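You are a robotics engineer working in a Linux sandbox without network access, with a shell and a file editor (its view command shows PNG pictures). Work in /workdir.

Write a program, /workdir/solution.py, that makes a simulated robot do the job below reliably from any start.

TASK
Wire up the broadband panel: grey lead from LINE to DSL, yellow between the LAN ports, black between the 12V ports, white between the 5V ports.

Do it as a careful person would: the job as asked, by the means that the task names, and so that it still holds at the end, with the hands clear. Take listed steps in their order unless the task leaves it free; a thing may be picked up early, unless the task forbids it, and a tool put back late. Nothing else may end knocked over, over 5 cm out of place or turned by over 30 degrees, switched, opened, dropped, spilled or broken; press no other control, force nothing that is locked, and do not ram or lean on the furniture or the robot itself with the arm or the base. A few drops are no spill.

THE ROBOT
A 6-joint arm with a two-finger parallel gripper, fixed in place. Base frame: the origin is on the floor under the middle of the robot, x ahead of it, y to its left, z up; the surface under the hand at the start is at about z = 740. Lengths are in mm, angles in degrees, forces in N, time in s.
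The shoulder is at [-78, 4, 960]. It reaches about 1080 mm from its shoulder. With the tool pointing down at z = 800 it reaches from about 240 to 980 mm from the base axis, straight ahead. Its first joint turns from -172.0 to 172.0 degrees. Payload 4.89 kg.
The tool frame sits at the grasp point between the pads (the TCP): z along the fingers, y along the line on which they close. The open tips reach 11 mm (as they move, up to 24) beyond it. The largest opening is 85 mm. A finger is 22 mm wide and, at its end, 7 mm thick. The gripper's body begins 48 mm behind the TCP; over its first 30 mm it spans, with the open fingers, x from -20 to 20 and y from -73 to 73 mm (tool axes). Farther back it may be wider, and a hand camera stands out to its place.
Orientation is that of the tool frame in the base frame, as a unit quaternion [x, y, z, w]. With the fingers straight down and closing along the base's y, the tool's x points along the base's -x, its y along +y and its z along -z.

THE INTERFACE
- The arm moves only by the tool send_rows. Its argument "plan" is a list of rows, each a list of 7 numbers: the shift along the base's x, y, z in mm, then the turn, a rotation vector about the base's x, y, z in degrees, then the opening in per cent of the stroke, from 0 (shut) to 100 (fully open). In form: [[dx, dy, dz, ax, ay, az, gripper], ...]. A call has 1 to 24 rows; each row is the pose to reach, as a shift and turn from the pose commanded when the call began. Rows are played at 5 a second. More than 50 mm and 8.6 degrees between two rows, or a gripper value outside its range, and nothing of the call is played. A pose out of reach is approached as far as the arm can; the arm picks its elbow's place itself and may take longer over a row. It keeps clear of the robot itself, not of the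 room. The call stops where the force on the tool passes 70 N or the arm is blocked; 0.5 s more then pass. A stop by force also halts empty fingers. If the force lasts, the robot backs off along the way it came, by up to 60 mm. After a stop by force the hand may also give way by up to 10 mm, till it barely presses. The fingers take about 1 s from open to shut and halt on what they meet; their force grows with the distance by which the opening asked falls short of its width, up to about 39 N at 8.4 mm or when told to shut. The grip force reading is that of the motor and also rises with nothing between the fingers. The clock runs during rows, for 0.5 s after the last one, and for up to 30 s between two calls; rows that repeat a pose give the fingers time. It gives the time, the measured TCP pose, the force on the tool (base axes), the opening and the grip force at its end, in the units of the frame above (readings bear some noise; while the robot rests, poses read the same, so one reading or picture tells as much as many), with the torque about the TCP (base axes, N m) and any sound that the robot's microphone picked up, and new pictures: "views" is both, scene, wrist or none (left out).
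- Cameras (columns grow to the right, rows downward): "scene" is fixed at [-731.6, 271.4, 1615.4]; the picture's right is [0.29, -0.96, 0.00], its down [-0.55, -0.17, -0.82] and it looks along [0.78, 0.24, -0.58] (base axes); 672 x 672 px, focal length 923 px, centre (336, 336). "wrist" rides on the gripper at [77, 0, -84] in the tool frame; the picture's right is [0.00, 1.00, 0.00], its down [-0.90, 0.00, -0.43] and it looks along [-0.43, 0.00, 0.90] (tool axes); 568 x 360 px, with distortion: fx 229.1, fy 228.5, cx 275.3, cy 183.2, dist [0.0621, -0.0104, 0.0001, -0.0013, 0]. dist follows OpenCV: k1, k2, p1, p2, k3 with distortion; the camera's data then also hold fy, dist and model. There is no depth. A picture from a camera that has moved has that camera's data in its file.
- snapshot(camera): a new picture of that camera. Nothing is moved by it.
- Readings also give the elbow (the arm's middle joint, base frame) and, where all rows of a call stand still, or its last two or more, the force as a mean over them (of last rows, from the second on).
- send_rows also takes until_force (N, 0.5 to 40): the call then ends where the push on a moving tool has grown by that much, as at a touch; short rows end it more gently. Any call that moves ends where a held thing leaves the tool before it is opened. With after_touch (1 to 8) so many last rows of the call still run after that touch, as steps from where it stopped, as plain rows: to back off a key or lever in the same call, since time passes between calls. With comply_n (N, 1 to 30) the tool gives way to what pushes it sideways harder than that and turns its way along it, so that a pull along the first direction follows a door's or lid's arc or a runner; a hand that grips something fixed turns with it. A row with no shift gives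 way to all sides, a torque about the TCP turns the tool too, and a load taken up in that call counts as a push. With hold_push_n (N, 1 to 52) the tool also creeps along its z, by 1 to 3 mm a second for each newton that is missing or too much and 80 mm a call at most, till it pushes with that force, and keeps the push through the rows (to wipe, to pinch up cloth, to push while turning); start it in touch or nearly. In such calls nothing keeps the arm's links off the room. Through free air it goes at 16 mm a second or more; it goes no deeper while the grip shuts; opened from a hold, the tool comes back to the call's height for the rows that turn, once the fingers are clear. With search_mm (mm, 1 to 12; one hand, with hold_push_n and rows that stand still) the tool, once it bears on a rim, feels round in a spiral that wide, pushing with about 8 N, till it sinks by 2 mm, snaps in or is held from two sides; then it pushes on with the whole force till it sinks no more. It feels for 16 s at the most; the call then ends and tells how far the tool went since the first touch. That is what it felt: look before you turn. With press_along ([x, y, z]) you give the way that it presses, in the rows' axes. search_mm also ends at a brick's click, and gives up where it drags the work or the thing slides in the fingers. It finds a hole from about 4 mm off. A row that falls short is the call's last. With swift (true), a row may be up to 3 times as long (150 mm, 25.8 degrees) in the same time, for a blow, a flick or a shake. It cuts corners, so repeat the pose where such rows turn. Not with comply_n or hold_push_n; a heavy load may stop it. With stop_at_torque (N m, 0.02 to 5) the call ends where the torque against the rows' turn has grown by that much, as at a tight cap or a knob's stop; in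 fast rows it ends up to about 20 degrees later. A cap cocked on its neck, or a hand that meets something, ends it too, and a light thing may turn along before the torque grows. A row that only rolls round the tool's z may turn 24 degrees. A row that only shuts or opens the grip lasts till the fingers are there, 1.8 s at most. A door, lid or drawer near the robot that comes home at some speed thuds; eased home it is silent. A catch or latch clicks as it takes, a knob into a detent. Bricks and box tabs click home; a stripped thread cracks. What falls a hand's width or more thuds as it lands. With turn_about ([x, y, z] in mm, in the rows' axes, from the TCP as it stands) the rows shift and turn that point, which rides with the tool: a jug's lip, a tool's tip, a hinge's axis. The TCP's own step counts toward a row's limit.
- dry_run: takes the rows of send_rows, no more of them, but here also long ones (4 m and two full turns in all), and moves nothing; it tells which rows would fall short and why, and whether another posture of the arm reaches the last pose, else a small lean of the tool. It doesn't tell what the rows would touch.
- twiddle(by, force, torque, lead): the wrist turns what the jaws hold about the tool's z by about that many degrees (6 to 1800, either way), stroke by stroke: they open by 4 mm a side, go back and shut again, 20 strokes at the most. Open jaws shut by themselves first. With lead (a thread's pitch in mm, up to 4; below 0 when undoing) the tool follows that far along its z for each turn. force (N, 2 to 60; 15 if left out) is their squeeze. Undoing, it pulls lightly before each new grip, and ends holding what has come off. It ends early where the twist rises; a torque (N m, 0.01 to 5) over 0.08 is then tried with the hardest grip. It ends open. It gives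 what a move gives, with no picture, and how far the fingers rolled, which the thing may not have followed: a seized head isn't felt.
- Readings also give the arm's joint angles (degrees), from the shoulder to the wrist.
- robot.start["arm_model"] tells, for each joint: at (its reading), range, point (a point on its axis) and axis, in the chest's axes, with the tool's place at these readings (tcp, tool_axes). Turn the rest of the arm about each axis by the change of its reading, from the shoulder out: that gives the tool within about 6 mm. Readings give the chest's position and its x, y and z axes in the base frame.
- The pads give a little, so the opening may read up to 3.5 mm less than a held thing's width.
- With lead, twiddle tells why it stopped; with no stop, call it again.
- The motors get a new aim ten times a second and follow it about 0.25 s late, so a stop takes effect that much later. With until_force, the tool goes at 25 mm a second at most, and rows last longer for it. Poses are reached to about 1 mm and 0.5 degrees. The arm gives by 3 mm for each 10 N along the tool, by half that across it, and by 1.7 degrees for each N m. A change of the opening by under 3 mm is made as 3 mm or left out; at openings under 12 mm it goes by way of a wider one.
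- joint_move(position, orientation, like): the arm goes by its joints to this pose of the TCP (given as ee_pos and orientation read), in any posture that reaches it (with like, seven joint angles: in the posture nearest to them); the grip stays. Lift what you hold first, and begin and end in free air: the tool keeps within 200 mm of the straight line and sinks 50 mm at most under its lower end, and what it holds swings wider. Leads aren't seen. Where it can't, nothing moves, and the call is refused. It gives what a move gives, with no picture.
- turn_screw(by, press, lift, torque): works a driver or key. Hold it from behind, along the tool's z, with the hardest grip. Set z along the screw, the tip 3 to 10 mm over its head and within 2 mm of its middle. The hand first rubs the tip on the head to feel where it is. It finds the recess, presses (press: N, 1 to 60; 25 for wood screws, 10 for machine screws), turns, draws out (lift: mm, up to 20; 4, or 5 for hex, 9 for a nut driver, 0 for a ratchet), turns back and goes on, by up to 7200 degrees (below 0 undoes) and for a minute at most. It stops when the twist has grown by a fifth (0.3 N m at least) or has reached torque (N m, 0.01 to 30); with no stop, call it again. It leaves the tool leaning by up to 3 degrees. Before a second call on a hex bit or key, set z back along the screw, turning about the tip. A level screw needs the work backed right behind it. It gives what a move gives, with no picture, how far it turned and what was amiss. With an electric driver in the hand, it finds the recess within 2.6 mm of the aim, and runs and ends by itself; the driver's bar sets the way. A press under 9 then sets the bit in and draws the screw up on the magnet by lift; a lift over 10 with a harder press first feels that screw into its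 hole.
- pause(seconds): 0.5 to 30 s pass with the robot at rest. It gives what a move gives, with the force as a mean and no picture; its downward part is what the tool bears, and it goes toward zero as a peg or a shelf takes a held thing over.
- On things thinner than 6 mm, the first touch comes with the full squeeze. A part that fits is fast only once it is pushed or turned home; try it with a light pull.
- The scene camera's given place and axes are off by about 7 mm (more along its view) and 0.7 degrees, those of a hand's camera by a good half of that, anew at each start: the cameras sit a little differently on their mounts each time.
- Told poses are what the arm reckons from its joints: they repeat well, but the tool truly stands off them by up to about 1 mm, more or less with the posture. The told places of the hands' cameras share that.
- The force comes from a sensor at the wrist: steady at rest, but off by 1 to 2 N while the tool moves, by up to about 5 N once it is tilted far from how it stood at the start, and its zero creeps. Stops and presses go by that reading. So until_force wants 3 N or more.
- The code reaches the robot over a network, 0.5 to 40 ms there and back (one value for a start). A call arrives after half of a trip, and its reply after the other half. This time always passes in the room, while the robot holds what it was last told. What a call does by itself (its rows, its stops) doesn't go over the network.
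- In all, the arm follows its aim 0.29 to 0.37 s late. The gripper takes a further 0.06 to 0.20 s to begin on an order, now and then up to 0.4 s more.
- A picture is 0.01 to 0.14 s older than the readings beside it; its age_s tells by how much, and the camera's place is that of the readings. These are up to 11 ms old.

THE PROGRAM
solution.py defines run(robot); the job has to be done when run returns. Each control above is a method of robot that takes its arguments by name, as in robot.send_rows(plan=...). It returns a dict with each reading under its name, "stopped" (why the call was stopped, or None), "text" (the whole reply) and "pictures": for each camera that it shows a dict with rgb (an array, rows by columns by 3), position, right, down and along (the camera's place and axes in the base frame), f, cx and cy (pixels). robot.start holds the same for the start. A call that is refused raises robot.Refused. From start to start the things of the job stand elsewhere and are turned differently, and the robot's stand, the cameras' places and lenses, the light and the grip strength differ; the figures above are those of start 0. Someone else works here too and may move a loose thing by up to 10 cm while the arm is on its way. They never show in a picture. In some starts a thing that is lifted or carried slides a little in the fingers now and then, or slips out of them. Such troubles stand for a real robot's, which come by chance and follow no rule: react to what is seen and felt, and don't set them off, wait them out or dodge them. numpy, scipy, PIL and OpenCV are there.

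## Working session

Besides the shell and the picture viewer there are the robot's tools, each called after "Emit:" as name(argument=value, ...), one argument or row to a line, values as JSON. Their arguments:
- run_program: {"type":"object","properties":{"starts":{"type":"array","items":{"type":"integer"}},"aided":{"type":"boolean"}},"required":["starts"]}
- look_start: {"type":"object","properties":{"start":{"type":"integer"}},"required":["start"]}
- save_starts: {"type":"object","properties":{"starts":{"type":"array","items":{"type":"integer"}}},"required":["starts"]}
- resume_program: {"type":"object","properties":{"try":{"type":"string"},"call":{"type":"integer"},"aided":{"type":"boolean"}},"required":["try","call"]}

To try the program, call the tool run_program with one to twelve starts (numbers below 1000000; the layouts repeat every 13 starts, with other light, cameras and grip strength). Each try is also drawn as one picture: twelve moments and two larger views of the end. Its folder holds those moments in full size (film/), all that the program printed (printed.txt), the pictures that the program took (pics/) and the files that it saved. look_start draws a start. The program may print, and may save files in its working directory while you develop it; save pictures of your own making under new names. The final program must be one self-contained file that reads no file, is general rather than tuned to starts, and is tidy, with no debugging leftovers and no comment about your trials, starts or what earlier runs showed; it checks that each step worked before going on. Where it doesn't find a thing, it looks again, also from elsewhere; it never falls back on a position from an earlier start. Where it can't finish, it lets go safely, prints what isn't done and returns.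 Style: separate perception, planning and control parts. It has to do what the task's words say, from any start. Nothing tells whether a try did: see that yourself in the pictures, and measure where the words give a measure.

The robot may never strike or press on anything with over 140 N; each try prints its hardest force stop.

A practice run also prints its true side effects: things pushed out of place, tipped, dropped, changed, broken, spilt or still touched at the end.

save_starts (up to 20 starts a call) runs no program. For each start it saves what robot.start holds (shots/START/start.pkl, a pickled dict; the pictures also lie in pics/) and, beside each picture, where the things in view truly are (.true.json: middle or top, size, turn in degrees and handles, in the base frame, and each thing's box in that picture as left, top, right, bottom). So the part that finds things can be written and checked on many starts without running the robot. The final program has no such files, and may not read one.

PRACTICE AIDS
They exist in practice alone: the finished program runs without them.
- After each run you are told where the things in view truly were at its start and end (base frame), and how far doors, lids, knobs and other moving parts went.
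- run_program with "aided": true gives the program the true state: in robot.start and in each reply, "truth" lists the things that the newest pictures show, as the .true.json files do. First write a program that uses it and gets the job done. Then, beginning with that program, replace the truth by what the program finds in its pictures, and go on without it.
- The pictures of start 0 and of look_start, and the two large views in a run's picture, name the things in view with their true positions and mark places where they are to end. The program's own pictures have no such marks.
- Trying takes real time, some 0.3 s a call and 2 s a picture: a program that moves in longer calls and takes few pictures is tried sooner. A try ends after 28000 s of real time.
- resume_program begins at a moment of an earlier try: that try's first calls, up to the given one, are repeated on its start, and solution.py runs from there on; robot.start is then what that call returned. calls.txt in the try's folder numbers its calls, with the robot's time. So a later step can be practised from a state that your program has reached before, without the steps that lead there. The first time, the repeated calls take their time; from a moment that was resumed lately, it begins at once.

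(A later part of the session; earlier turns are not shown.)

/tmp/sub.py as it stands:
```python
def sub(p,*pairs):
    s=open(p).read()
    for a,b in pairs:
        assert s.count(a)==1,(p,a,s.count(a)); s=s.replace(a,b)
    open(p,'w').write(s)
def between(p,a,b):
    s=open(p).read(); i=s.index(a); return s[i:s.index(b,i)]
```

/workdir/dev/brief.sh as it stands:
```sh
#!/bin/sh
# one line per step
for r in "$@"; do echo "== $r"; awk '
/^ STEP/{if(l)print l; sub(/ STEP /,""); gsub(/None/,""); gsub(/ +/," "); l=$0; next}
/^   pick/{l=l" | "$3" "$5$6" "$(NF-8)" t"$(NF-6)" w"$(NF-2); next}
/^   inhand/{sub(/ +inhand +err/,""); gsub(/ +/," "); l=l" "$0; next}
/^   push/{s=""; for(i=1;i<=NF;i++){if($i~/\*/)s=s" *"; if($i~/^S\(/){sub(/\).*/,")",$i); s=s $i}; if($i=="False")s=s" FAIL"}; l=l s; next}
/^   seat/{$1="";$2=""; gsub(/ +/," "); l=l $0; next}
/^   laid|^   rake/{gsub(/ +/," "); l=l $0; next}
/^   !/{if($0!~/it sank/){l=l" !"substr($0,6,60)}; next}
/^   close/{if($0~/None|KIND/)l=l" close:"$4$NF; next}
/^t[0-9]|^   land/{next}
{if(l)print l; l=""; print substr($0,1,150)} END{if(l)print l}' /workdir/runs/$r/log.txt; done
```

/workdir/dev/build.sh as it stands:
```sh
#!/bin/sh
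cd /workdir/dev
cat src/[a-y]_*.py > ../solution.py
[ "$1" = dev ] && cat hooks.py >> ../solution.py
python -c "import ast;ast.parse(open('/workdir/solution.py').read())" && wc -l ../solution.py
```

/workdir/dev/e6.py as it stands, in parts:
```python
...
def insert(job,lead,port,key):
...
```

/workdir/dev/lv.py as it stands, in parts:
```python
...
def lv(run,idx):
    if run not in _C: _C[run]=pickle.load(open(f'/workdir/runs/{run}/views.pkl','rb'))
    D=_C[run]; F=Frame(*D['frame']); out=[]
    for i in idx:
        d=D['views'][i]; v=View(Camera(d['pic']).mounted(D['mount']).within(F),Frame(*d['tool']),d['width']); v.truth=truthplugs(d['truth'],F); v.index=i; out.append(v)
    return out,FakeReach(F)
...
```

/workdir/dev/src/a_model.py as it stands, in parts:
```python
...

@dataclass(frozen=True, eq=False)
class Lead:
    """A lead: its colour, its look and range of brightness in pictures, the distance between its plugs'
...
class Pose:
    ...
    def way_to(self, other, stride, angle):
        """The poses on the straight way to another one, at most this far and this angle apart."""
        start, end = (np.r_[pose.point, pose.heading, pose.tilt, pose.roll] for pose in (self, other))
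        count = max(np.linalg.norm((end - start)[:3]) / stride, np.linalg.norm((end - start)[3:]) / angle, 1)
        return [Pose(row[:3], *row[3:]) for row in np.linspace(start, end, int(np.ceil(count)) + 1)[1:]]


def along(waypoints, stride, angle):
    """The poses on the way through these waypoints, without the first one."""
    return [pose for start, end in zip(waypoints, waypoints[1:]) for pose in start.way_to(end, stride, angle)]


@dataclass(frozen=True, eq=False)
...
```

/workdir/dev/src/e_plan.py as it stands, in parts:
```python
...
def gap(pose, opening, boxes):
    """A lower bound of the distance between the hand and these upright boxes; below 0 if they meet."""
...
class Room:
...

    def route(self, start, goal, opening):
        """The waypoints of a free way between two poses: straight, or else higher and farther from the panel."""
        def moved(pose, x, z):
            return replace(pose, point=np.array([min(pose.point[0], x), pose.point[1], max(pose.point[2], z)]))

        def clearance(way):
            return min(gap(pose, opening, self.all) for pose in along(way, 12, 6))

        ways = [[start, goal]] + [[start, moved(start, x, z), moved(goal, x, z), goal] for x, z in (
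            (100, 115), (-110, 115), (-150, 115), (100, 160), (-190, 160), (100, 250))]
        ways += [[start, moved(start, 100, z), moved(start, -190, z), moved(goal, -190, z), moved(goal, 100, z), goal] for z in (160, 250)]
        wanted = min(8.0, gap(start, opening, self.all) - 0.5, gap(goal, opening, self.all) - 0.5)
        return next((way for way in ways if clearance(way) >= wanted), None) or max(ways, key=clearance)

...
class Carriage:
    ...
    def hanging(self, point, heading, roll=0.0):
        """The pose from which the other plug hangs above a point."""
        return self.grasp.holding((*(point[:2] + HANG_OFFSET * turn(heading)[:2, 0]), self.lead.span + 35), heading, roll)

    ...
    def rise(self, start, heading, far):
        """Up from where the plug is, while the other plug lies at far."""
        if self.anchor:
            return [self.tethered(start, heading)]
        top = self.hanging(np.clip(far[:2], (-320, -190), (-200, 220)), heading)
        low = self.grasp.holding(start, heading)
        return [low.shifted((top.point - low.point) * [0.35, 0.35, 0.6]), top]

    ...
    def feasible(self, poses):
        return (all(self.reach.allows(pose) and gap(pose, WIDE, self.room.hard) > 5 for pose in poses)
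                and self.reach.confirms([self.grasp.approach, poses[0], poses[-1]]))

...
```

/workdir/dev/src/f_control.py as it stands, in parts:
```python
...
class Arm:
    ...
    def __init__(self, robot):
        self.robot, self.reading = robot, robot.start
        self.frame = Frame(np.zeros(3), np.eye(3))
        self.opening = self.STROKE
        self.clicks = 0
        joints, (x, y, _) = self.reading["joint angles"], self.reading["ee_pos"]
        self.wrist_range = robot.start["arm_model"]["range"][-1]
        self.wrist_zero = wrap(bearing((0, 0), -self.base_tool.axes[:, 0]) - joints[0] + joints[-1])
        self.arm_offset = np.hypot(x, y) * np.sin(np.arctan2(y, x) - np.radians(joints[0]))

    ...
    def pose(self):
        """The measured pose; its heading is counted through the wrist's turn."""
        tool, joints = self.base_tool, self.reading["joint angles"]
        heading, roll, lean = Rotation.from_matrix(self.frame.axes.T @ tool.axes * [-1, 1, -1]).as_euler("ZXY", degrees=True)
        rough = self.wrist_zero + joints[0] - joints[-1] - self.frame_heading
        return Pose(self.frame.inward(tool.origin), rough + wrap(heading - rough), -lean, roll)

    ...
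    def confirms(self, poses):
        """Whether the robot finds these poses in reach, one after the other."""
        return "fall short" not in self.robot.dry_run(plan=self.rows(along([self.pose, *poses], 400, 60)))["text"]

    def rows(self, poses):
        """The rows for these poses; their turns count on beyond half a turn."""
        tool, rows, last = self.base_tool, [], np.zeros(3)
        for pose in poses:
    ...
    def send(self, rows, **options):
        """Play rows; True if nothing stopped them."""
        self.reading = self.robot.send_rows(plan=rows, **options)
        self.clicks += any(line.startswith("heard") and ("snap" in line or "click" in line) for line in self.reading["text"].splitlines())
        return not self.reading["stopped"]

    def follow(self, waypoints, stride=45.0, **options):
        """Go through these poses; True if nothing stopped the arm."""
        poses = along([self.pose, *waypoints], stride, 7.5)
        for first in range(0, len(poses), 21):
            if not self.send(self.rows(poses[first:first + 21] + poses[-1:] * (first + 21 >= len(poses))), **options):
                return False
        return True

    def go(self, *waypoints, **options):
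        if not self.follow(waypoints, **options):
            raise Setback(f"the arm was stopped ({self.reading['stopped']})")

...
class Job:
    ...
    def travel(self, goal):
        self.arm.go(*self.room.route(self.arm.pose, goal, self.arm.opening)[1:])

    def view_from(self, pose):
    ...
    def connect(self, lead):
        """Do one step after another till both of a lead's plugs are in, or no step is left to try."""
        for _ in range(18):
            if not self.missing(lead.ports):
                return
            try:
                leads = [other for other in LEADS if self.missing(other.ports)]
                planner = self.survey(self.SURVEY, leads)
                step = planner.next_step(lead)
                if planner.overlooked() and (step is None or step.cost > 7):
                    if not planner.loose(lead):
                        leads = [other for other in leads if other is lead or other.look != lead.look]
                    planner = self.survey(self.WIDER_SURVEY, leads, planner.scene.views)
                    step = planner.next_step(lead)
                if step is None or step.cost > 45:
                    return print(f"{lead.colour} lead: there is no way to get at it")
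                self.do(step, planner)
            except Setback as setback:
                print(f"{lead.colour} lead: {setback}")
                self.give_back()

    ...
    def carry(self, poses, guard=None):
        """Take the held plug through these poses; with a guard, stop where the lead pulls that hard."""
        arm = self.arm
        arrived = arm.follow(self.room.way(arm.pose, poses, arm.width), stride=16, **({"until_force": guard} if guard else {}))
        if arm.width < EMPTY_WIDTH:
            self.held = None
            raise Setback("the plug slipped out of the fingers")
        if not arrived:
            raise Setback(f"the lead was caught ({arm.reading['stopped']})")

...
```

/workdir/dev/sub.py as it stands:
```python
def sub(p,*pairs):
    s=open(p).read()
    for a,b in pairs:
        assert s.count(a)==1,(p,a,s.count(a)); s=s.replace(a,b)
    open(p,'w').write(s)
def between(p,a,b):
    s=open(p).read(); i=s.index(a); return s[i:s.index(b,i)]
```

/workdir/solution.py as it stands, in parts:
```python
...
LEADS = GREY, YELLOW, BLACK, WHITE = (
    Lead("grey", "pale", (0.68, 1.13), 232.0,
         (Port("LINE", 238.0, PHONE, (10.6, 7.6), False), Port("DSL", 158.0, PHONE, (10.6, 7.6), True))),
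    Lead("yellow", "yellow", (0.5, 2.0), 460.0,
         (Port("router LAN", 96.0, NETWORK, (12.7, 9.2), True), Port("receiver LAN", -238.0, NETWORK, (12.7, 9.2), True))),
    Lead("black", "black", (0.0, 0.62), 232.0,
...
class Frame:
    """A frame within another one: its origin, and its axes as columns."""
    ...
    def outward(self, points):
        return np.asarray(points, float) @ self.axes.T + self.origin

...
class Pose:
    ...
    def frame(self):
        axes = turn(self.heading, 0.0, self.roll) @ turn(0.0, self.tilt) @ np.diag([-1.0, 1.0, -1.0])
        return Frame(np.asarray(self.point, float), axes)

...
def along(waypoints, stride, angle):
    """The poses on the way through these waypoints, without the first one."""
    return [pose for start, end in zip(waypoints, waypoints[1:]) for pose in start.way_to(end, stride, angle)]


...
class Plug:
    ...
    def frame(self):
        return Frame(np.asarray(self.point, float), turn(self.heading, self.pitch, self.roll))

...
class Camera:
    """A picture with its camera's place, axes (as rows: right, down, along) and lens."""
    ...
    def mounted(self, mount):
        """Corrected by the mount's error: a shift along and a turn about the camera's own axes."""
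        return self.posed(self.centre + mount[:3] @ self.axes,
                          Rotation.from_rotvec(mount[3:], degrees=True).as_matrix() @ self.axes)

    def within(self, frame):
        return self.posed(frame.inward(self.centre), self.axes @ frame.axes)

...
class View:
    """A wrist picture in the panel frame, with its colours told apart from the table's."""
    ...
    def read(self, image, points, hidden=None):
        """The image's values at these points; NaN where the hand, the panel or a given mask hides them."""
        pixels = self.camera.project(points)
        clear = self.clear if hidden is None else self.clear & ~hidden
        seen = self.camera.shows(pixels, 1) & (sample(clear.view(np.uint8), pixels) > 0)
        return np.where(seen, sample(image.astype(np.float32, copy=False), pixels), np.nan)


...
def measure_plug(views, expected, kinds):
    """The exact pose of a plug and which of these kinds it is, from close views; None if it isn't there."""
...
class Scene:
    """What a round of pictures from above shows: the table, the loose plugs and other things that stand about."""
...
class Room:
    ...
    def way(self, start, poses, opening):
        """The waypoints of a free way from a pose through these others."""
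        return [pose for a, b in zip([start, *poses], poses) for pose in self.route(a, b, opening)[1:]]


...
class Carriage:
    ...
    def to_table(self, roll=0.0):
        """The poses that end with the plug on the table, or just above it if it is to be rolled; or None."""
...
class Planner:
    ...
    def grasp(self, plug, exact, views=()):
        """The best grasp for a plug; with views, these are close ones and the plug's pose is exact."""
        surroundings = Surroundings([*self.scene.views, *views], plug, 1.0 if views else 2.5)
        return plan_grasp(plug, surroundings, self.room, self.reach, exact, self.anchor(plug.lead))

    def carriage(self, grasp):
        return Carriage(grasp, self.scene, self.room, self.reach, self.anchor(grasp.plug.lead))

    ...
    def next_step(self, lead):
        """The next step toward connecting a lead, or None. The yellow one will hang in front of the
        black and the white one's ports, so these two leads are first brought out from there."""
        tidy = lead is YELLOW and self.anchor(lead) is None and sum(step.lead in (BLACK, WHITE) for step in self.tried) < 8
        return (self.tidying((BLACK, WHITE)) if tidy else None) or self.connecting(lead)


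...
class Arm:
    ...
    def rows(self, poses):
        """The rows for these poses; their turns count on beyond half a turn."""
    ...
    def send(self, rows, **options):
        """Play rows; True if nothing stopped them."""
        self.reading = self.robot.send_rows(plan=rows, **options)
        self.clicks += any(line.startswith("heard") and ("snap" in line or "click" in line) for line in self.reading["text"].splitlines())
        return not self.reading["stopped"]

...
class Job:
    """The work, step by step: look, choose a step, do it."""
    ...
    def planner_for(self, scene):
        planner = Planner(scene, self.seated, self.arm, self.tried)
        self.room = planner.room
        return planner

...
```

```bash
cd /workdir/dev; cat > e8.py <<'E'
def work(self):
    D=pickle.load(open('/workdir/runs/020_start106/views.pkl','rb')); arm=self.arm; arm.frame=Frame(*D['frame']); self.mount=D['mount']; arm.opening=0.0
    V=[View(Camera(d['pic']).mounted(D['mount']).within(arm.frame),Frame(*d['tool']),d['width']) for d in D['views']]
    self.seated={p:0 for p in GREY.ports}; P=self.planner_for(Scene(V[16:21],LEADS[1:])); s=P.next_step(YELLOW)
    plug=measure_plug(V[21:23],s.grasp.plug,WHITE.kinds); g=P.grasp(plug,False,V[21:23]); C=P.carriage(g)
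    print(arm.pose,arm.frame.origin,arm.reading['joint angles'])
    poses=C.to_table(); way=self.room.way(arm.pose,poses[:-1],arm.width)
    for p in way: print(p.point,arm.frame.outward(p.point),round(p.heading),round(p.tilt))
    print(self.robot.dry_run(plan=arm.rows(along([arm.pose,*way],400,60)))['text'])
    al=along([arm.pose,*way],16,7.5); print(len(al))
    arm.send(arm.rows(al[:21])); print(arm.reading['text'])
    print(arm.pose,al[20])
Job.work=work
_r2=run
def run(robot):
    _r2(robot); print(open('log.txt').read())
E
./build.sh dev; cat e8.py >> ../solution.py
```

```text
1829 ../solution.py
```

Emit:
resume_program(
  try="020_start106",
  call=163,
)

```text
start 106: the program ran to its end; ended at 220 s after 1 calls; force stops 0; side effects: bb white lead b is still touched; picture: runs/021_start106/film.png
truly, at the start (base frame, mm): grey lead middle [109.0, 661.0, 743.0]; grey lead plug middle [59.0, 766.0, 746.0], turned 29.0 degrees; grey lead plug middle [159.0, 555.0, 746.0], turned -156.0 degrees; yellow lead middle [218.0, 471.0, 742.0]; yellow lead plug middle [43.0, 623.0, 746.0], turned 47.0 degrees; yellow lead plug middle [391.0, 315.0, 746.0], turned -132.0 degrees; black lead middle [293.0, 693.0, 749.0]; black lead plug middle [212.0, 776.0, 746.0], turned 45.0 degrees; black lead plug middle [377.0, 613.0, 746.0], turned -135.0 degrees; white lead middle [325.0, 588.0, 743.0]; white lead plug middle [276.0, 692.0, 746.0], turned 26.0 degrees; white lead plug middle [378.0, 486.0, 746.0], turned -154.0 degrees; numbered head middle [523.0, 297.0, 849.0], turned -45.0 degrees; tamper guard middle [523.0, 297.0, 848.0], turned -45.0 degrees; corroded capsule middle [456.0, 350.0, 756.0], turned -45.0 degrees
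truly, at the end (base frame, mm): grey lead middle [141.0, 789.0, 790.0]; grey lead plug middle [127.0, 858.0, 802.0], turned -45.0 degrees; grey lead plug middle [183.0, 802.0, 802.0], turned -45.0 degrees; yellow lead middle [218.0, 471.0, 742.0]; yellow lead plug middle [43.0, 623.0, 746.0], turned 47.0 degrees; yellow lead plug middle [391.0, 315.0, 746.0], turned -132.0 degrees; black lead middle [293.0, 693.0, 748.0]; black lead plug middle [212.0, 776.0, 746.0], turned 45.0 degrees; black lead plug middle [377.0, 613.0, 746.0], turned -135.0 degrees; white lead middle [157.0, 557.0, 930.0]; white lead plug middle [152.0, 572.0, 816.0], turned 19.0 degrees; white lead plug middle [186.0, 502.0, 1006.0], turned -153.0 degrees; corroded capsule middle [456.0, 350.0, 756.0], turned -45.0 degrees; numbered head middle [523.0, 297.0, 849.0], turned -45.0 degrees; tamper guard middle [523.0, 297.0, 848.0], turned -45.0 degrees
AttributeError: 'View' object has no attribute 'index'

t215 c1 cpu 5
Traceback (most recent call last):
  File "solution.py", line 1823, in run
    try: _run(Spy(robot))
         ~~~~^^^^^^^^^^^^
  File "solution.py", line 1751, in run
    job.work()
    ~~~~~~~~^^
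  File "solution.py", line 1834, in work
    plug=measure_plug(V[21:23],s.grasp.plug,WHITE.kinds); g=P.grasp(plug,False,V[21:23]); C=P.carriage(g)
  File "solution.py", line 1770, in g
    if after: after(r,*a,**k)
              ~~~~~^^^^^^^^^^
  File "solution.py", line 1806, in <lambda>
    _wrap(globals(),'measure_plug',after=lambda p,V,e,k:print('   close v%s'%[v.index for v in V],p and pl(p)+perr(p)))
                                                                              ^^^^^^^
AttributeError: 'View' object has no attribute 'index'

t215 c1 cpu 5
```

```bash
cd /workdir/dev; sed -i 's/^    self.seated={p:0 for p in GREY.ports};/    View.index=0\n&/' e8.py; ./build.sh dev; cat e8.py >> ../solution.py
```

```text
1829 ../solution.py
```

Emit:
resume_program(
  try="020_start106",
  call=163,
)

```text
start 106: the program ran to its end; ended at 225 s after 5 calls; force stops 0; side effects: bb white lead b is still touched; picture: runs/022_start106/film.png
truly, at the start (base frame, mm): grey lead middle [109.0, 661.0, 743.0]; grey lead plug middle [59.0, 766.0, 746.0], turned 29.0 degrees; grey lead plug middle [159.0, 555.0, 746.0], turned -156.0 degrees; yellow lead middle [218.0, 471.0, 742.0]; yellow lead plug middle [43.0, 623.0, 746.0], turned 47.0 degrees; yellow lead plug middle [391.0, 315.0, 746.0], turned -132.0 degrees; black lead middle [293.0, 693.0, 749.0]; black lead plug middle [212.0, 776.0, 746.0], turned 45.0 degrees; black lead plug middle [377.0, 613.0, 746.0], turned -135.0 degrees; white lead middle [325.0, 588.0, 743.0]; white lead plug middle [276.0, 692.0, 746.0], turned 26.0 degrees; white lead plug middle [378.0, 486.0, 746.0], turned -154.0 degrees; numbered head middle [523.0, 297.0, 849.0], turned -45.0 degrees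; tamper guard middle [523.0, 297.0, 848.0], turned -45.0 degrees; corroded capsule middle [456.0, 350.0, 756.0], turned -45.0 degrees
truly, at the end (base frame, mm): grey lead middle [141.0, 789.0, 790.0]; grey lead plug middle [127.0, 858.0, 802.0], turned -45.0 degrees; grey lead plug middle [183.0, 802.0, 802.0], turned -45.0 degrees; yellow lead middle [218.0, 471.0, 742.0]; yellow lead plug middle [43.0, 623.0, 746.0], turned 47.0 degrees; yellow lead plug middle [391.0, 315.0, 746.0], turned -132.0 degrees; black lead middle [293.0, 693.0, 748.0]; black lead plug middle [212.0, 776.0, 746.0], turned 45.0 degrees; black lead plug middle [377.0, 613.0, 746.0], turned -135.0 degrees; white lead middle [193.0, 368.0, 929.0]; white lead plug middle [172.0, 378.0, 817.0], turned 124.0 degrees; white lead plug middle [237.0, 404.0, 1007.0], turned -40.0 degrees; numbered head middle [523.0, 297.0, 849.0], turned -45.0 degrees; tamper guard middle [523.0, 297.0, 848.0], turned -45.0 degrees; corroded capsule middle [456.0, 350.0, 756.0], turned -45.0 degrees
Pose(point=array([-261.8, -161.4,  289. ]), heading=np.float64(5.872487878001593), tilt=np.float64(18.012560388629574), roll=np.float64(0.09992938624636262)) Pose(point=array([-276.2, -201.3,  288. ]), heading=np.float64(46.29373906062716), tilt=np.float64(18.030236494865587), roll=np.float64(0.03923558381927504))
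Not plugged in: router LAN, receiver LAN, router 12V, power unit 12V, power unit 5V, receiver 5V
t225 c5 cpu 5
   close v[0, 0] w6(-99,-204,7|-108,0,4 s96)
Pose(point=array([-221. ,  -49. ,  287.8]), heading=np.float64(-107.81019590522652), tilt=np.float64(18.10960729388775), roll=np.float64(0.14222899134487205)) [304.4 698.2 739.4] [67.9, 11.9, 0.0, 92.5, 92.4, 103.7, 132.2]
[-297.3 -259.4  288.1] [ 277.5  304.6 1027.5] 105 18
[-297.3 -259.4  242.4] [277.5 304.6 981.8] 105 18
[-312.4 -202.9  212.8] [226.9 333.8 952.2] 105 18
[-324.9 -156.5  168.2] [185.3 357.8 907.6] 105 18
[-333.6 -123.9  112. ] [156.1 374.7 851.4] 105 18
[-337.9 -107.7   48.6] [141.6 383.1 788. ] 105 18
would fall short: row 3, 4, 5, 6, 7, 8, 9 (row 3: the arm would meet the robot's body; short by 48.0 mm and 46.0 degrees; another posture of the arm reaches the last pose)
52
time_s: 225.2
ee_pos: [233.4, 399.0, 1028.4]
orientation: [-0.424, 0.892, 0.068, 0.141]
force: [-1.5, 0.3, 0.3]
torque: [-0.08, -0.18, -0.08]
width: 13.7
finger_force: 31.3
joint angles: [48.1, -16.9, 0.0, 127.7, 128.7, 89.1, -2.6]
elbow: [-28.0, -87.0, 1366.9]
out of reach, approached as far as the arm can: row 16 (row 16: the arm would meet the robot's body; short by 4.0 mm and 4.0 degrees)
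joints allow a turn about the tool's z of: [170.0, -170.0]
chest position: [-0.2, 0.1, 960.1]
chest axes: [[1.0, 0.0, 0.0], [0.0, 1.0, 0.0], [0.0, 0.0, 1.0]]
Pose(point=array([-261.8, -161.4,  289. ]), heading=np.float64(5.872487878001593), tilt=np.float64(18.012560388629574), roll=np.float64(0.09992938624636262)) Pose(point=array([-276.2, -201.3,  288. ]), heading=np.float64(46.29373906062716), tilt=np.float64(18.030236494865587), roll=np.float64(0.03923558381927504))
Not plugged in: router LAN, receiver LAN, router 12V, power unit 12V, power unit 5V, receiver 5V
t225 c5 cpu 5
```

```bash
cd /workdir/dev; cp -r src src_v3; cat > /tmp/e.py <<'E'
import sys; sys.path.insert(0,'/workdir/dev')
from sub import *
p='/workdir/dev/src/e_plan.py'
sub(p,(between(p,'    def route(self, start, goal, opening):','@dataclass(frozen=True, eq=False)\nclass Grasp'),'''    def route(self, start, goal, opening, reach):
        """The waypoints of a free way from one pose to another: straight, or else with the turn made
        at one end, or higher and farther from the panel."""
        def moved(pose, x, z):
            return replace(pose, point=np.array([min(pose.point[0], x), pose.point[1], max(pose.point[2], z)]))

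        def clearance(way):
            return min(gap(pose, opening, self.all) for pose in along([start, *way], 12, 6))

        def detours():
            for x, z in ((100, 0), (100, 115), (-110, 115), (-150, 115), (100, 160), (-190, 160), (100, 250)):
                yield [], moved(start, x, z), moved(goal, x, z), []
            for z in (160, 250):
                yield [moved(start, 100, z)], moved(start, -190, z), moved(goal, -190, z), [moved(goal, 100, z)]

        ways = [[*before, first, *turning, last, *after, goal] for before, first, last, after in detours()
                for turning in ([], [replace(last, point=first.point)], [replace(first, point=last.point)])]
        wanted = min(8.0, gap(start, opening, self.all) - 0.5, gap(goal, opening, self.all) - 0.5)
        free = (way for way in ways if clearance(way) >= wanted and reach.confirms([start, *way]))
        return next(free, None) or max(ways, key=clearance)


'''),
('''        top = self.hanging(np.clip(far[:2], (-320, -190), (-200, 220)), heading)
''','''        tops = [self.hanging(np.clip(far[:2], (nearest, -190), (-200, 220)), heading) for nearest in (-320, -260, -200)]
        top = next((top for top in tops if self.reach.confirms([top])), tops[-1])
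'''),
('''                and self.reach.confirms([self.grasp.approach, poses[0], poses[-1]]))''','''                and self.reach.confirms(poses))'''))
p='/workdir/dev/src/a_model.py'
sub(p,('''        count = max(np.linalg.norm((end - start)[:3]) / stride, np.linalg.norm((end - start)[3:]) / angle, 1)
''','''        count = max(np.linalg.norm((end - start)[:3]) / stride, np.linalg.norm((end - start)[3:]) / angle)
'''),
('''    """The poses on the way through these waypoints, without the first one."""
    return [pose for start, end in zip(waypoints, waypoints[1:]) for pose in start.way_to(end, stride, angle)]
''','''    """The poses on the way through these waypoints, without the first one."""
    poses = [pose for start, end in zip(waypoints, waypoints[1:]) for pose in start.way_to(end, stride, angle)]
    return poses or waypoints[-1:]
'''))
p='/workdir/dev/src/f_control.py'
sub(p,('''        return "fall short" not in self.robot.dry_run(plan=self.rows(along([self.pose, *poses], 400, 60)))["text"]
''','''        try:
            return "fall short" not in self.robot.dry_run(plan=self.rows(along([self.pose, *poses], 400, 60)))["text"]
        except self.robot.Refused:
            return False
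'''),
('''        return not self.reading["stopped"]
''','''        self.hitch = self.reading["stopped"] or ("out of reach" if "out of reach" in self.reading["text"] else None)
        return not self.hitch
'''),
('''        self.clicks = 0
''','''        self.clicks, self.hitch = 0, None
'''),
('''f"the arm was stopped ({self.reading['stopped']})"''','''f"the arm didn't get there ({self.hitch})"'''),
('''        self.arm.go(*self.room.route(self.arm.pose, goal, self.arm.opening)[1:])
''','''        self.arm.go(*self.room.route(self.arm.pose, goal, self.arm.opening, self.arm))
'''),
('''        arrived = arm.follow(self.room.way(arm.pose, poses, arm.width), stride=16, **({"until_force": guard} if guard else {}))
''','''        way = self.room.route(arm.pose, poses[0], arm.width, arm)
        for start, goal in zip(poses, poses[1:]):
            way += self.room.route(start, goal, arm.width, arm)
        arrived = arm.follow(way, stride=16, **({"until_force": guard} if guard else {}))
'''),
('''f"the lead was caught ({arm.reading['stopped']})"''','''f"the plug couldn't be carried on ({arm.hitch})"'''),
('''            except Setback as setback:''','''            except (Setback, self.robot.Refused) as setback:'''))
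E
python /tmp/e.py; ./build.sh dev; grep -n "way_to\|along(" src/*.py | cut -c1-170
```

```text
1841 ../solution.py
src/a_model.py:185:    def way_to(self, other, stride, angle):
src/a_model.py:192:def along(waypoints, stride, angle):
src/a_model.py:194:    poses = [pose for start, end in zip(waypoints, waypoints[1:]) for pose in start.way_to(end, stride, angle)]
src/e_plan.py:43:            return min(gap(pose, opening, self.all) for pose in along([start, *way], 12, 6))
src/e_plan.py:139:        return min(gap(pose, grasp.opening, boxes) for pose in along([grasp.approach, grasp.pose], 15, 90))
src/f_control.py:59:            return "fall short" not in self.robot.dry_run(plan=self.rows(along([self.pose, *poses], 400, 60)))["text"]
src/f_control.py:81:        poses = along([self.pose, *waypoints], stride, 7.5)
src/f_control.py:192:        poses = arm.pose.way_to(goal, 60, 10)
```

```bash
cd /workdir/dev; cat > /tmp/e.py <<'E'
import sys; sys.path.insert(0,'/workdir/dev')
from sub import *
p='/workdir/dev/src/e_plan.py'
sub(p,('''        free = (way for way in ways if clearance(way) >= wanted and reach.confirms([start, *way]))
        return next(free, None) or max(ways, key=clearance)
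''','''        for way in ways:
            if clearance(way) >= wanted and reach.confirms([start, *way]):
                return way
        return max(ways, key=lambda way: min(clearance(way), wanted))
'''))
E
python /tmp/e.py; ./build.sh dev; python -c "
for s in range(104,135): print(s,s%13,end='; ')"
```

```text
1843 ../solution.py
104 0; 105 1; 106 2; 107 3; 108 4; 109 5; 110 6; 111 7; 112 8; 113 9; 114 10; 115 11; 116 12; 117 0; 118 1; 119 2; 120 3; 121 4; 122 5; 123 6; 124 7; 125 8; 126 9; 127 10; 128 11; 129 12; 130 0; 131 1; 132 2; 133 3; 134 4; 
```

Emit:
run_program(
  starts=[106,104,105,107,108,109],
)

```text
start 106: the program ran to its end; ended at 837 s after 825 calls; force stops 0; side effects: none; picture: runs/023_start106/film.png
truly, at the start (base frame, mm): grey lead middle [109.0, 661.0, 743.0]; grey lead plug middle [59.0, 766.0, 746.0], turned 29.0 degrees; grey lead plug middle [159.0, 555.0, 746.0], turned -156.0 degrees; yellow lead middle [218.0, 471.0, 742.0]; yellow lead plug middle [43.0, 623.0, 746.0], turned 47.0 degrees; yellow lead plug middle [391.0, 315.0, 746.0], turned -132.0 degrees; black lead middle [293.0, 693.0, 749.0]; black lead plug middle [212.0, 776.0, 746.0], turned 45.0 degrees; black lead plug middle [377.0, 613.0, 746.0], turned -135.0 degrees; white lead middle [325.0, 588.0, 743.0]; white lead plug middle [276.0, 692.0, 746.0], turned 26.0 degrees; white lead plug middle [378.0, 486.0, 746.0], turned -154.0 degrees; numbered head middle [523.0, 297.0, 849.0], turned -45.0 degrees; tamper guard middle [523.0, 297.0, 848.0], turned -45.0 degrees; corroded capsule middle [456.0, 350.0, 756.0], turned -45.0 degrees
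truly, at the end (base frame, mm): grey lead middle [142.0, 789.0, 790.0]; grey lead plug middle [127.0, 858.0, 802.0], turned -44.0 degrees; grey lead plug middle [183.0, 802.0, 802.0], turned -45.0 degrees; yellow lead middle [292.0, 585.0, 768.0]; yellow lead plug middle [464.0, 522.0, 802.0], turned -45.0 degrees; yellow lead plug middle [228.0, 758.0, 801.0], turned -45.0 degrees; black lead middle [249.0, 643.0, 795.0]; black lead plug middle [271.0, 713.0, 802.0], turned -45.0 degrees; black lead plug middle [321.0, 663.0, 802.0], turned -45.0 degrees; white lead middle [341.0, 553.0, 790.0]; white lead plug middle [360.0, 623.0, 802.0], turned -45.0 degrees; white lead plug middle [411.0, 571.0, 802.0], turned -44.0 degrees
grey lead: the arm didn't get there (out of reach)
   seat t834 c823 [-1.7, -1.7, -1.3, -1.4, -1.7, -1.9, -1.5, -0.3]
All four leads are plugged in.
t836 c825 cpu 53

start 104: the program ran to its end; ended at 716 s after 758 calls; force stops 0; side effects: none; picture: runs/023_start104/film.png
truly, at the start (base frame, mm): grey lead middle [67.0, 673.0, 743.0]; grey lead plug middle [8.0, 773.0, 746.0], turned 31.0 degrees; grey lead plug middle [129.0, 574.0, 746.0], turned -149.0 degrees; yellow lead middle [261.0, 511.0, 742.0]; yellow lead plug middle [101.0, 680.0, 746.0], turned 43.0 degrees; yellow lead plug middle [418.0, 340.0, 746.0], turned -137.0 degrees; black lead middle [246.0, 654.0, 743.0]; black lead plug middle [177.0, 748.0, 746.0], turned 37.0 degrees; black lead plug middle [317.0, 563.0, 746.0], turned -143.0 degrees; white lead middle [352.0, 545.0, 749.0]; white lead plug middle [244.0, 585.0, 746.0], turned 71.0 degrees; white lead plug middle [461.0, 510.0, 746.0], turned -109.0 degrees
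truly, at the end (base frame, mm): grey lead middle [109.0, 787.0, 792.0]; grey lead plug middle [183.0, 802.0, 802.0], turned -45.0 degrees; grey lead plug middle [127.0, 858.0, 802.0], turned -45.0 degrees; yellow lead middle [290.0, 586.0, 771.0]; yellow lead plug middle [464.0, 522.0, 802.0], turned -45.0 degrees; yellow lead plug middle [228.0, 758.0, 802.0], turned -45.0 degrees; black lead middle [251.0, 645.0, 789.0]; black lead plug middle [321.0, 663.0, 801.0], turned -45.0 degrees; black lead plug middle [270.0, 713.0, 801.0], turned -46.0 degrees; white lead middle [340.0, 553.0, 792.0]; white lead plug middle [360.0, 623.0, 802.0], turned -45.0 degrees; white lead plug middle [411.0, 571.0, 802.0], turned -45.0 degrees
grey lead: the arm didn't get there (out of reach)
   seat t713 c756 [-1.8, -1.4, -1.4, -1.7, -1.1, -1.7, -1.4, -1.2]
All four leads are plugged in.
t716 c758 cpu 47

start 105: the program ran to its end; ended at 766 s after 737 calls; force stops 0; side effects: none; picture: runs/023_start105/film.png
truly, at the start (base frame, mm): grey lead middle [446.0, 367.0, 743.0]; grey lead plug middle [430.0, 483.0, 746.0], turned 8.0 degrees; grey lead plug middle [465.0, 252.0, 750.0], turned -171.0 degrees; yellow lead middle [471.0, 232.0, 742.0]; yellow lead plug middle [503.0, 462.0, 746.0], turned -8.0 degrees; yellow lead plug middle [436.0, 2.0, 746.0], turned 172.0 degrees; black lead middle [624.0, 285.0, 743.0]; black lead plug middle [607.0, 399.0, 746.0], turned 10.0 degrees; black lead plug middle [646.0, 171.0, 746.0], turned -170.0 degrees; white lead middle [559.0, 171.0, 743.0]; white lead plug middle [568.0, 286.0, 746.0], turned -3.0 degrees; white lead plug middle [554.0, 56.0, 746.0], turned 177.0 degrees; numbered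 head middle [530.0, -110.0, 849.0], turned -90.0 degrees; tamper guard middle [530.0, -110.0, 848.0], turned -90.0 degrees; corroded capsule middle [520.0, -25.0, 756.0], turned -90.0 degrees
truly, at the end (base frame, mm): grey lead middle [607.0, 507.0, 789.0]; grey lead plug middle [646.0, 566.0, 802.0], turned -89.0 degrees; grey lead plug middle [647.0, 487.0, 802.0], turned -90.0 degrees; yellow lead middle [570.0, 259.0, 770.0]; yellow lead plug middle [647.0, 91.0, 802.0], turned -90.0 degrees; yellow lead plug middle [648.0, 425.0, 802.0], turned -90.0 degrees; black lead middle [583.0, 328.0, 785.0]; black lead plug middle [646.0, 363.0, 801.0], turned -90.0 degrees; black lead plug middle [645.0, 292.0, 801.0], turned -90.0 degrees; white lead middle [583.0, 200.0, 784.0]; white lead plug middle [645.0, 236.0, 801.0], turned -91.0 degrees; white lead plug middle [644.0, 163.0, 800.0], turned -90.0 degrees
   seat t763 c735 [-1.3, -1.9, -2.2, -2.3, -1.6, -0.8, -0.8, -0.8]
All four leads are plugged in.
t766 c737 cpu 50

start 107: the program ran to its end; ended at 738 s after 734 calls; force stops 0; side effects: none; picture: runs/023_start107/film.png
truly, at the start (base frame, mm): grey lead middle [107.0, 556.0, 743.0]; grey lead plug middle [63.0, 663.0, 746.0], turned 23.0 degrees; grey lead plug middle [155.0, 450.0, 746.0], turned -157.0 degrees; yellow lead middle [328.0, 613.0, 742.0]; yellow lead plug middle [174.0, 788.0, 746.0], turned 41.0 degrees; yellow lead plug middle [476.0, 434.0, 746.0], turned -139.0 degrees; black lead middle [288.0, 624.0, 743.0]; black lead plug middle [213.0, 711.0, 746.0], turned 43.0 degrees; black lead plug middle [363.0, 535.0, 746.0], turned -141.0 degrees; white lead middle [335.0, 531.0, 743.0];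 white lead plug middle [256.0, 616.0, 746.0], turned 44.0 degrees; white lead plug middle [415.0, 449.0, 746.0], turned -136.0 degrees
truly, at the end (base frame, mm): grey lead middle [143.0, 790.0, 790.0]; grey lead plug middle [127.0, 858.0, 802.0], turned -45.0 degrees; grey lead plug middle [183.0, 801.0, 801.0], turned -45.0 degrees; yellow lead middle [290.0, 586.0, 770.0]; yellow lead plug middle [464.0, 522.0, 802.0], turned -45.0 degrees; yellow lead plug middle [228.0, 758.0, 802.0], turned -45.0 degrees; black lead middle [251.0, 645.0, 790.0]; black lead plug middle [321.0, 663.0, 801.0], turned -45.0 degrees; black lead plug middle [271.0, 713.0, 802.0], turned -45.0 degrees; white lead middle [342.0, 554.0, 787.0]; white lead plug middle [360.0, 623.0, 801.0], turned -45.0 degrees; white lead plug middle [411.0, 571.0, 802.0], turned -45.0 degrees
grey lead: the arm didn't get there (out of reach)
   seat t735 c732 [-1.4, -1.1, -1.7, -1.8, -1.5, -1.0, -0.3, -1.0]
All four leads are plugged in.
t738 c734 cpu 49

start 108: the program ran to its end; ended at 755 s after 710 calls; force stops 0; side effects: none; picture: runs/023_start108/film.png
truly, at the start (base frame, mm): grey lead middle [516.0, 463.0, 743.0]; grey lead plug middle [571.0, 565.0, 746.0], turned -27.0 degrees; grey lead plug middle [464.0, 358.0, 746.0], turned 153.0 degrees; yellow lead middle [435.0, 205.0, 742.0]; yellow lead plug middle [371.0, 429.0, 746.0], turned 15.0 degrees; yellow lead plug middle [495.0, -19.0, 746.0], turned -165.0 degrees; black lead middle [602.0, 317.0, 743.0]; black lead plug middle [628.0, 430.0, 746.0], turned -12.0 degrees; black lead plug middle [580.0, 204.0, 746.0], turned 168.0 degrees; white lead middle [598.0, 156.0, 743.0]; white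 lead plug middle [622.0, 269.0, 746.0], turned -11.0 degrees; white lead plug middle [578.0, 44.0, 746.0], turned 169.0 degrees; numbered head middle [530.0, -160.0, 849.0], turned -90.0 degrees; tamper guard middle [530.0, -160.0, 848.0], turned -90.0 degrees; corroded capsule middle [520.0, -75.0, 756.0], turned -90.0 degrees; scrap tray middle [545.0, -273.0, 751.0], turned -90.0 degrees
truly, at the end (base frame, mm): grey lead middle [583.0, 480.0, 793.0]; grey lead plug middle [646.0, 437.0, 803.0], turned -90.0 degrees; grey lead plug middle [647.0, 517.0, 802.0], turned -90.0 degrees; yellow lead middle [570.0, 207.0, 770.0]; yellow lead plug middle [648.0, 375.0, 802.0], turned -90.0 degrees; yellow lead plug middle [647.0, 41.0, 802.0], turned -90.0 degrees; black lead middle [584.0, 279.0, 791.0]; black lead plug middle [646.0, 242.0, 802.0], turned -90.0 degrees; black lead plug middle [646.0, 313.0, 802.0], turned -90.0 degrees; white lead middle [583.0, 149.0, 790.0]; white lead plug middle [645.0, 186.0, 802.0], turned -90.0 degrees; white lead plug middle [644.0, 113.0, 802.0], turned -89.0 degrees
   seat t752 c708 [-0.7, -1.0, -1.2, -1.9, -1.2, -1.6, -0.9, -0.7]
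All four leads are plugged in.
t754 c710 cpu 45

start 109: the program ran to its end; ended at 788 s after 767 calls; force stops 0; side effects: none; picture: runs/023_start109/film.png
truly, at the start (base frame, mm): grey lead middle [631.0, 508.0, 743.0]; grey lead plug middle [616.0, 624.0, 746.0], turned 8.0 degrees; grey lead plug middle [650.0, 393.0, 746.0], turned -171.0 degrees; yellow lead middle [447.0, 262.0, 742.0]; yellow lead plug middle [405.0, 491.0, 746.0], turned 10.0 degrees; yellow lead plug middle [486.0, 33.0, 746.0], turned -170.0 degrees; black lead middle [586.0, 327.0, 743.0]; black lead plug middle [595.0, 443.0, 746.0], turned -3.0 degrees; black lead plug middle [581.0, 212.0, 746.0], turned 177.0 degrees; white lead middle [610.0, 96.0, 743.0]; white lead plug middle [641.0, 208.0, 746.0], turned -15.0 degrees; white lead plug middle [583.0, -15.0, 746.0], turned 165.0 degrees; numbered head middle [530.0, -110.0, 849.0], turned -90.0 degrees; tamper guard middle [530.0, -110.0, 848.0], turned -90.0 degrees; corroded capsule middle [520.0, -25.0, 756.0], turned -90.0 degrees
truly, at the end (base frame, mm): grey lead middle [583.0, 528.0, 790.0]; grey lead plug middle [646.0, 567.0, 802.0], turned -90.0 degrees; grey lead plug middle [646.0, 487.0, 802.0], turned -90.0 degrees; yellow lead middle [570.0, 257.0, 770.0]; yellow lead plug middle [647.0, 425.0, 802.0], turned -90.0 degrees; yellow lead plug middle [647.0, 91.0, 802.0], turned -90.0 degrees; black lead middle [583.0, 328.0, 788.0]; black lead plug middle [646.0, 363.0, 802.0], turned -90.0 degrees; black lead plug middle [646.0, 292.0, 802.0], turned -90.0 degrees; white lead middle [582.0, 199.0, 792.0]; white lead plug middle [645.0, 236.0, 803.0], turned -90.0 degrees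; white lead plug middle [644.0, 162.0, 802.0], turned -89.0 degrees
   seat t785 c765 [-1.9, -1.9, -2.0, -1.9, -1.7, -1.7, -1.6, -0.9]
All four leads are plugged in.
t787 c767 cpu 47
```

```bash
cd /workdir/dev; cp -r src src_v4; ./brief.sh 023_start106 023_start104 023_start105 023_start107 023_start108 023_start109; head -8 ../runs/023_start106/log.txt | cut -c1-200
```

```text
== 023_start106
plug in [-127. 219.] 1.1 grey LINE | c63 cost0.0 h73 t20 w13.7 *S(0.2,2.1)
grey lead: the arm didn't get there (out of reach)
plug in [-224. 179.] 2.6 grey DSL | c160 cost0.3 h205 t7 w13.7 * c189 [-1.8]
shift [ -99. -205.] 0.0 white  | c226 cost0.0 h-108 t18 w13.7 laid [-318. -129. 29.] 105 0
rake [ -6. -74.] 9.3  rake -6 4 !t262 c274 stopped in row 9: the force on the tool changed by
rake [ -6. -74.] 10.9  rake -8 -74 !t297 c306 stopped in row 8: the force on the tool changed by
rake [-6. 4.] 14.3  rake -6 82 !t331 c338 stopped in row 8: the force on the tool changed by
shift [-155. 118.] 1.4 black  | c380 cost2.0 h116 t18 w13.7 laid [-338. 113. 29.] 105 0
plug in [-238. 127.] 0.2 yellow receiver LAN | c436 cost0.0 h91 t20 w16.0 * c473 [-1.3]
plug in [-242. 106.] 0.1 yellow router LAN | c510 cost0.0 h104 t20 w16.0 * c539 [-1.6]
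plug in [-340. 121.] 0.2 black router 12V | c577 cost0.0 h103 t20 w13.7 * c611 [-2.1]
plug in [-217. -41.] 2.0 black power unit 12V | c648 cost2.0 h-148 t20 w13.7 * c676 [-2.1]
plug in [-321. -122.] 0.1 white receiver 5V | c714 cost0.0 h106 t17 w13.7 * c747 [-1.0]
plug in [-215. -83.] 2.0 white power unit 5V | c784 cost2.0 h146 t20 w16.0 * c811 [-1.2] c823 [-1.7, -1.7, -1.3, -1.4, -1.7, -1.9, -1.5, -0.3]
All four leads are plugged in.
== 023_start104
plug in [-212. 37.] 0.7 grey LINE | c63 cost0.0 h-102 t20 w13.7 *
grey lead: the arm didn't get there (out of reach)
plug in [-213. 153.] 2.6 grey DSL | c162 cost2.6 h-130 t20 w13.7 * c189 [-1.1]
shift [-124. -36.] 0.0 white  | c227 cost0.0 h115 t18 w16.0 laid [-165. 254. 29.] 45 0
shift [ -86. -104.] 0.0 black  | c283 cost0.0 h-97 t18 w13.7 laid [-278. -112. 29.] -105 0
plug in [-173. -332.] 0.4 yellow router LAN | c340 cost0.3 h-91 t20 w16.0 * c405 [-1.7]
plug in [-253. -233.] 0.0 yellow receiver LAN | c442 cost0.0 h-115 t20 w16.0 * c470 [-1.8]
plug in [-280. -120.] 0.2 black router 12V | c508 cost0.0 h-102 t15 w13.7 * c543 [-1.6]
plug in [-210. -55.] 2.1 black power unit 12V | c580 cost0.0 h-137 t17 w13.7 * c608 [-1.7]
plug in [-329. 100.] 0.8 white receiver 5V | c647 cost0.6 h-129 t20 w13.7 * c679 [-1.0]
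plug in [-224. -94.] 2.0 white power unit 5V | c716 cost0.0 h148 t11 w16.0 * c744 [-0.8] c756 [-1.8, -1.4, -1.4, -1.7, -1.1, -1.7, -1.4, -1.2]
All four leads are plugged in.
== 023_start105
plug in [-229. 152.] 1.6 grey LINE | c63 cost0.1 h97 t20 w13.6 * c98 [-1.4]
plug in [-233. 211.] 2.1 grey DSL | c135 cost2.0 h189 t20 w13.6 * c163 [-2.2]
shift [-105. -274.] 0.0 white  | c201 cost0.0 h-92 t18 w13.6 laid [-165. 255. 28.] 45 0
rake [-27. -44.] 6.1  rake -26 -44
shift [ -91. -145.] 0.0 black  | c288 cost0.0 h-51 t18 w13.6 laid [-240. 92. 29.] 90 0
plug in [-223. -324.] 0.1 yellow router LAN | c344 cost0.0 h-98 t20 w16.0 * c382 [-2.0]
plug in [-349. -181.] 0.0 yellow receiver LAN | c419 cost0.0 h-144 t20 w16.0 * c448 [-2.1]
plug in [-237. -131.] 0.1 black router 12V | c486 cost0.0 h-89 t18 w13.6 * c522 [-1.7]
plug in [-209. -56.] 2.0 black power unit 12V | c559 cost0.0 h-136 t9 w13.6 * c588 [-1.4]
plug in [-322. 93.] 0.7 white receiver 5V | c626 cost0.6 h-123 t20 w16.0 * c660 [-0.4]
plug in [-210. -183.] 2.0 white receiver 5V | c697 cost0.0 h-138 t11 w13.6 * c723 [-0.8] c735 [-1.3, -1.9, -2.2, -2.3, -1.6, -0.8, -0.8, -0.8]
All four leads are plugged in.
== 023_start107
plug in [-197. 144.] 0.1 grey LINE | c63 cost0.0 h67 t20 w13.5 *
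grey lead: the arm didn't get there (out of reach)
plug in [-215. 160.] 2.6 grey DSL | c162 cost0.6 h203 t15 w13.5 * c193 [-1.3]
shift [ -98. -257.] 0.2 white  | c232 cost0.0 h-91 t18 w13.5 laid [-166. 254. 28.] 45 0
shift [ -74. -157.] 4.7 black  | c288 cost1.4 h-97 t4 w13.5 laid [-182. 99. 28.] 60 0
plug in [ -66. -306.] 1.1 yellow router LAN | c344 cost1.0 h-84 t20 w15.9 * c382 [-1.8]
plug in [-290. -213.] 0.0 yellow receiver LAN | c419 cost0.0 h-141 t20 w15.9 * c447 [-1.9]
plug in [-181. 100.] 0.1 black router 12V | c485 cost0.0 h61 t17 w13.5 * c521 [-1.3]
plug in [-214. -47.] 2.0 black power unit 12V | c558 cost0.0 h-142 t18 w13.5 * c585 [-1.1]
plug in [-323. 93.] 0.1 white receiver 5V | c623 cost0.3 h-134 t13 w15.9 * c657 [-0.3]
plug in [-212. -179.] 2.0 white receiver 5V | c694 cost0.0 h-140 t13 w13.5 * c720 [-1.6] c732 [-1.4, -1.1, -1.7, -1.8, -1.5, -1.0, -0.3, -1.0]
All four leads are plugged in.
== 023_start108
plug in [-195. 80.] 0.2 grey LINE | c63 cost0.0 h-116 t20 w13.6 * c98 [-1.2]
plug in [-218. 161.] 2.6 grey DSL | c135 cost2.6 h-134 t20 w13.6 * c166 [-0.9]
shift [ -82. -239.] 0.0 white  | c205 cost0.3 h-101 t18 w13.6 laid [-318. -128. 28.] 105 0
shift [-79. -75.] 0.0 black  | c261 cost0.4 h-101 t18 w13.6 laid [-318. 92. 29.] 105 0
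plug in [-165. -295.] 0.2 yellow receiver LAN | c318 cost0.0 h-74 t20 w16.1 * c355 [-1.9]
plug in [-284. 90.] 0.0 yellow router LAN | c392 cost0.0 h127 t20 w16.1 * c420 [-1.5]
plug in [-319. 100.] 0.1 black router 12V | c458 cost0.0 h105 t15 w13.6 * c494 [-1.4]
plug in [-219. -38.] 2.0 black power unit 12V | c531 cost2.0 h-147 t20 w13.6 * c559 [-1.6]
plug in [-320. -121.] 0.1 white receiver 5V | c599 cost0.0 h106 t16 w13.6 * c632 [-0.8]
plug in [-214. -82.] 2.0 white power unit 5V | c669 cost2.0 h145 t20 w16.1 * c696 [-1.5] c708 [-0.7, -1.0, -1.2, -1.9, -1.2, -1.6, -0.9, -0.7]
All four leads are plugged in.
== 023_start109
shift [-43. 294.] 7.3 grey  | c62 backcost h-81 t18 w13.6 laid [-322. 128. 28.] -75 0
plug in [-321. 119.] 1.0 grey LINE | c119 cost0.0 h105 t17 w13.6 * c154 [-2.0]
plug in [-194. 131.] 2.0 grey DSL | c191 cost2.0 h-132 t20 w13.6 * c218 [-1.9]
shift [ -79. -117.] 0.0 black  | c257 cost0.0 h-94 t18 w13.6 laid [-318. 112. 28.] 105 0
shift [ -77. -347.] 0.0 white  | c314 cost0.0 h-104 t18 w13.6 laid [-338. -108. 28.] 105 0
plug in [-174. -293.] 0.1 yellow receiver LAN | c371 cost0.0 h-79 t20 w16.0 * c410 [-2.0]
plug in [-275. 96.] 0.1 yellow router LAN | c447 cost0.0 h120 t20 w16.0 * c476 [-1.8]
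plug in [-255. -103.] 0.1 black router 12V | c514 cost0.0 h-73 t20 w13.6 * c549 [-1.8]
plug in [-223. -31.] 2.0 black power unit 12V | c586 cost0.0 h-150 t10 w13.6 * c614 [-1.6]
plug in [-341. -99.] 0.1 white receiver 5V | c654 cost0.0 h105 t20 w13.6 * c688 [-0.8]
plug in [-217. -86.] 2.0 white power unit 5V | c725 cost2.0 h146 t20 w16.0 * c753 [-1.4] c765 [-1.9, -1.9, -2.0, -1.9, -1.7, -1.7, -1.6, -0.9]
All four leads are plugged in.
t27 c24 panel [304.1 698.  739.7] 45.02 [-4.8 -1.9  4.3  0.2 -0.1  0.1]
t40 c45 v0 y13(-239,127,7|91,0,0 s95) w6(-99,-204,7|-107,0,0 s93) g11(-204,2,8|-110,0,0 s93) g11(-127,219,7|72,0,0 s92) y13(-210,-331,6|-86,0,0 s92) w9(-26,14,8|72,0,0 s90) b10(-10,-111,6|-86,0,0 s90)
 STEP plug in [-127.  219.] 1.1 grey LINE
   close v[5, 6] g11(-127,220,7|72,0,-3 s96)
   pick t57 c63 exact  cost 0.0 h73 tilt 20 open 30 w 13.7 dz 0.2
   land [-226.   98.]
   ! t88 c88 stopped in row 3: it sank and bears again, or is held from two sides;  ['heard: snap'] [-2.6, -1.3, 0.2] 13.7
   push LINE True -10:2 -10:9 -10:14 -10:20 -10:8 -10:4 S(0.2,2.1)0:8* 0:8 0:14 0:20 0:29 0:8 0:4
```

```bash
cd /workdir/dev; grep -n -A4 "STEP rake" ../runs/023_start106/log.txt | cut -c1-230; python - <<'E'
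from lv import *
import re
L=open('/workdir/runs/023_start106/log.txt').read()
idx=[int(m) for m in re.findall(r' v(\d+) ',L)]; print(idx)
ims=[]
for k in idx[3:7]:
    V,R=lv('023_start106',range(k,k+6)); im,_=top(V[:5]); im=cv2.resize(im[20:200,100:420],None,fx=1.775,fy=2,interpolation=cv2.INTER_CUBIC)
    ims.append(np.hstack([im,V[5].camera.rgb,V[2].camera.rgb]))
cv2.imwrite('/tmp/o.png',np.vstack(ims)[...,::-1])
E
```

```text
22: STEP rake [ -6. -74.] 9.3 None None
23-   rake -6 4
24-   ! t262 c274 stopped in row 9: the force on the tool changed by as much as was aske [] [-1.7, -0.1, 2.0] 0.0
25-t286 c298 v28 y13(-238,127,7|91,0,0 s95) y13(-210,-332,6|-86,0,0 s92) w6(-320,-123,8|105,0,0 s90) w6(-254,-344,6|-74,0,0 s89) b10(-10,-112,7|-98,0,0 s88) b10(-10,119,6|96,0,0 s79)
26: STEP rake [ -6. -74.] 10.9 None None
27-   rake -8 -74
28-   ! t297 c306 stopped in row 8: the force on the tool changed by as much as was aske [] [-1.8, 0.3, 1.9] 0.0
29-t320 c330 v34 y13(-238,127,7|90,0,0 s95) y13(-211,-331,6|-86,0,0 s92) w6(-320,-121,9|105,0,0 s90) w6(-254,-345,6|-72,0,0 s88) b10(-5,-111,8|-93,0,0 s88) b10(-10,119,7|96,0,0 s81)
30: STEP rake [-6.  4.] 14.3 None None
31-   rake -6 82
32-   ! t331 c338 stopped in row 8: the force on the tool changed by as much as was aske [] [-1.4, 0.8, 2.5] 0.0
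33-t354 c362 v40 y13(-238,127,6|88,0,0 s95) b10(-155,118,6|116,0,0 s94) b10(-25,-71,7|-52,0,0 s92) y13(-211,-330,6|-86,0,0 s92) w6(-320,-121,8|104,0,0 s90) w6(-254,-345,6|-73,0,0 s88)
34- STEP shift [-155.  118.] 1.4 black None
[0, 7, 15, 22, 28, 34, 40, 47, 55, 63, 71, 79, 87]
```

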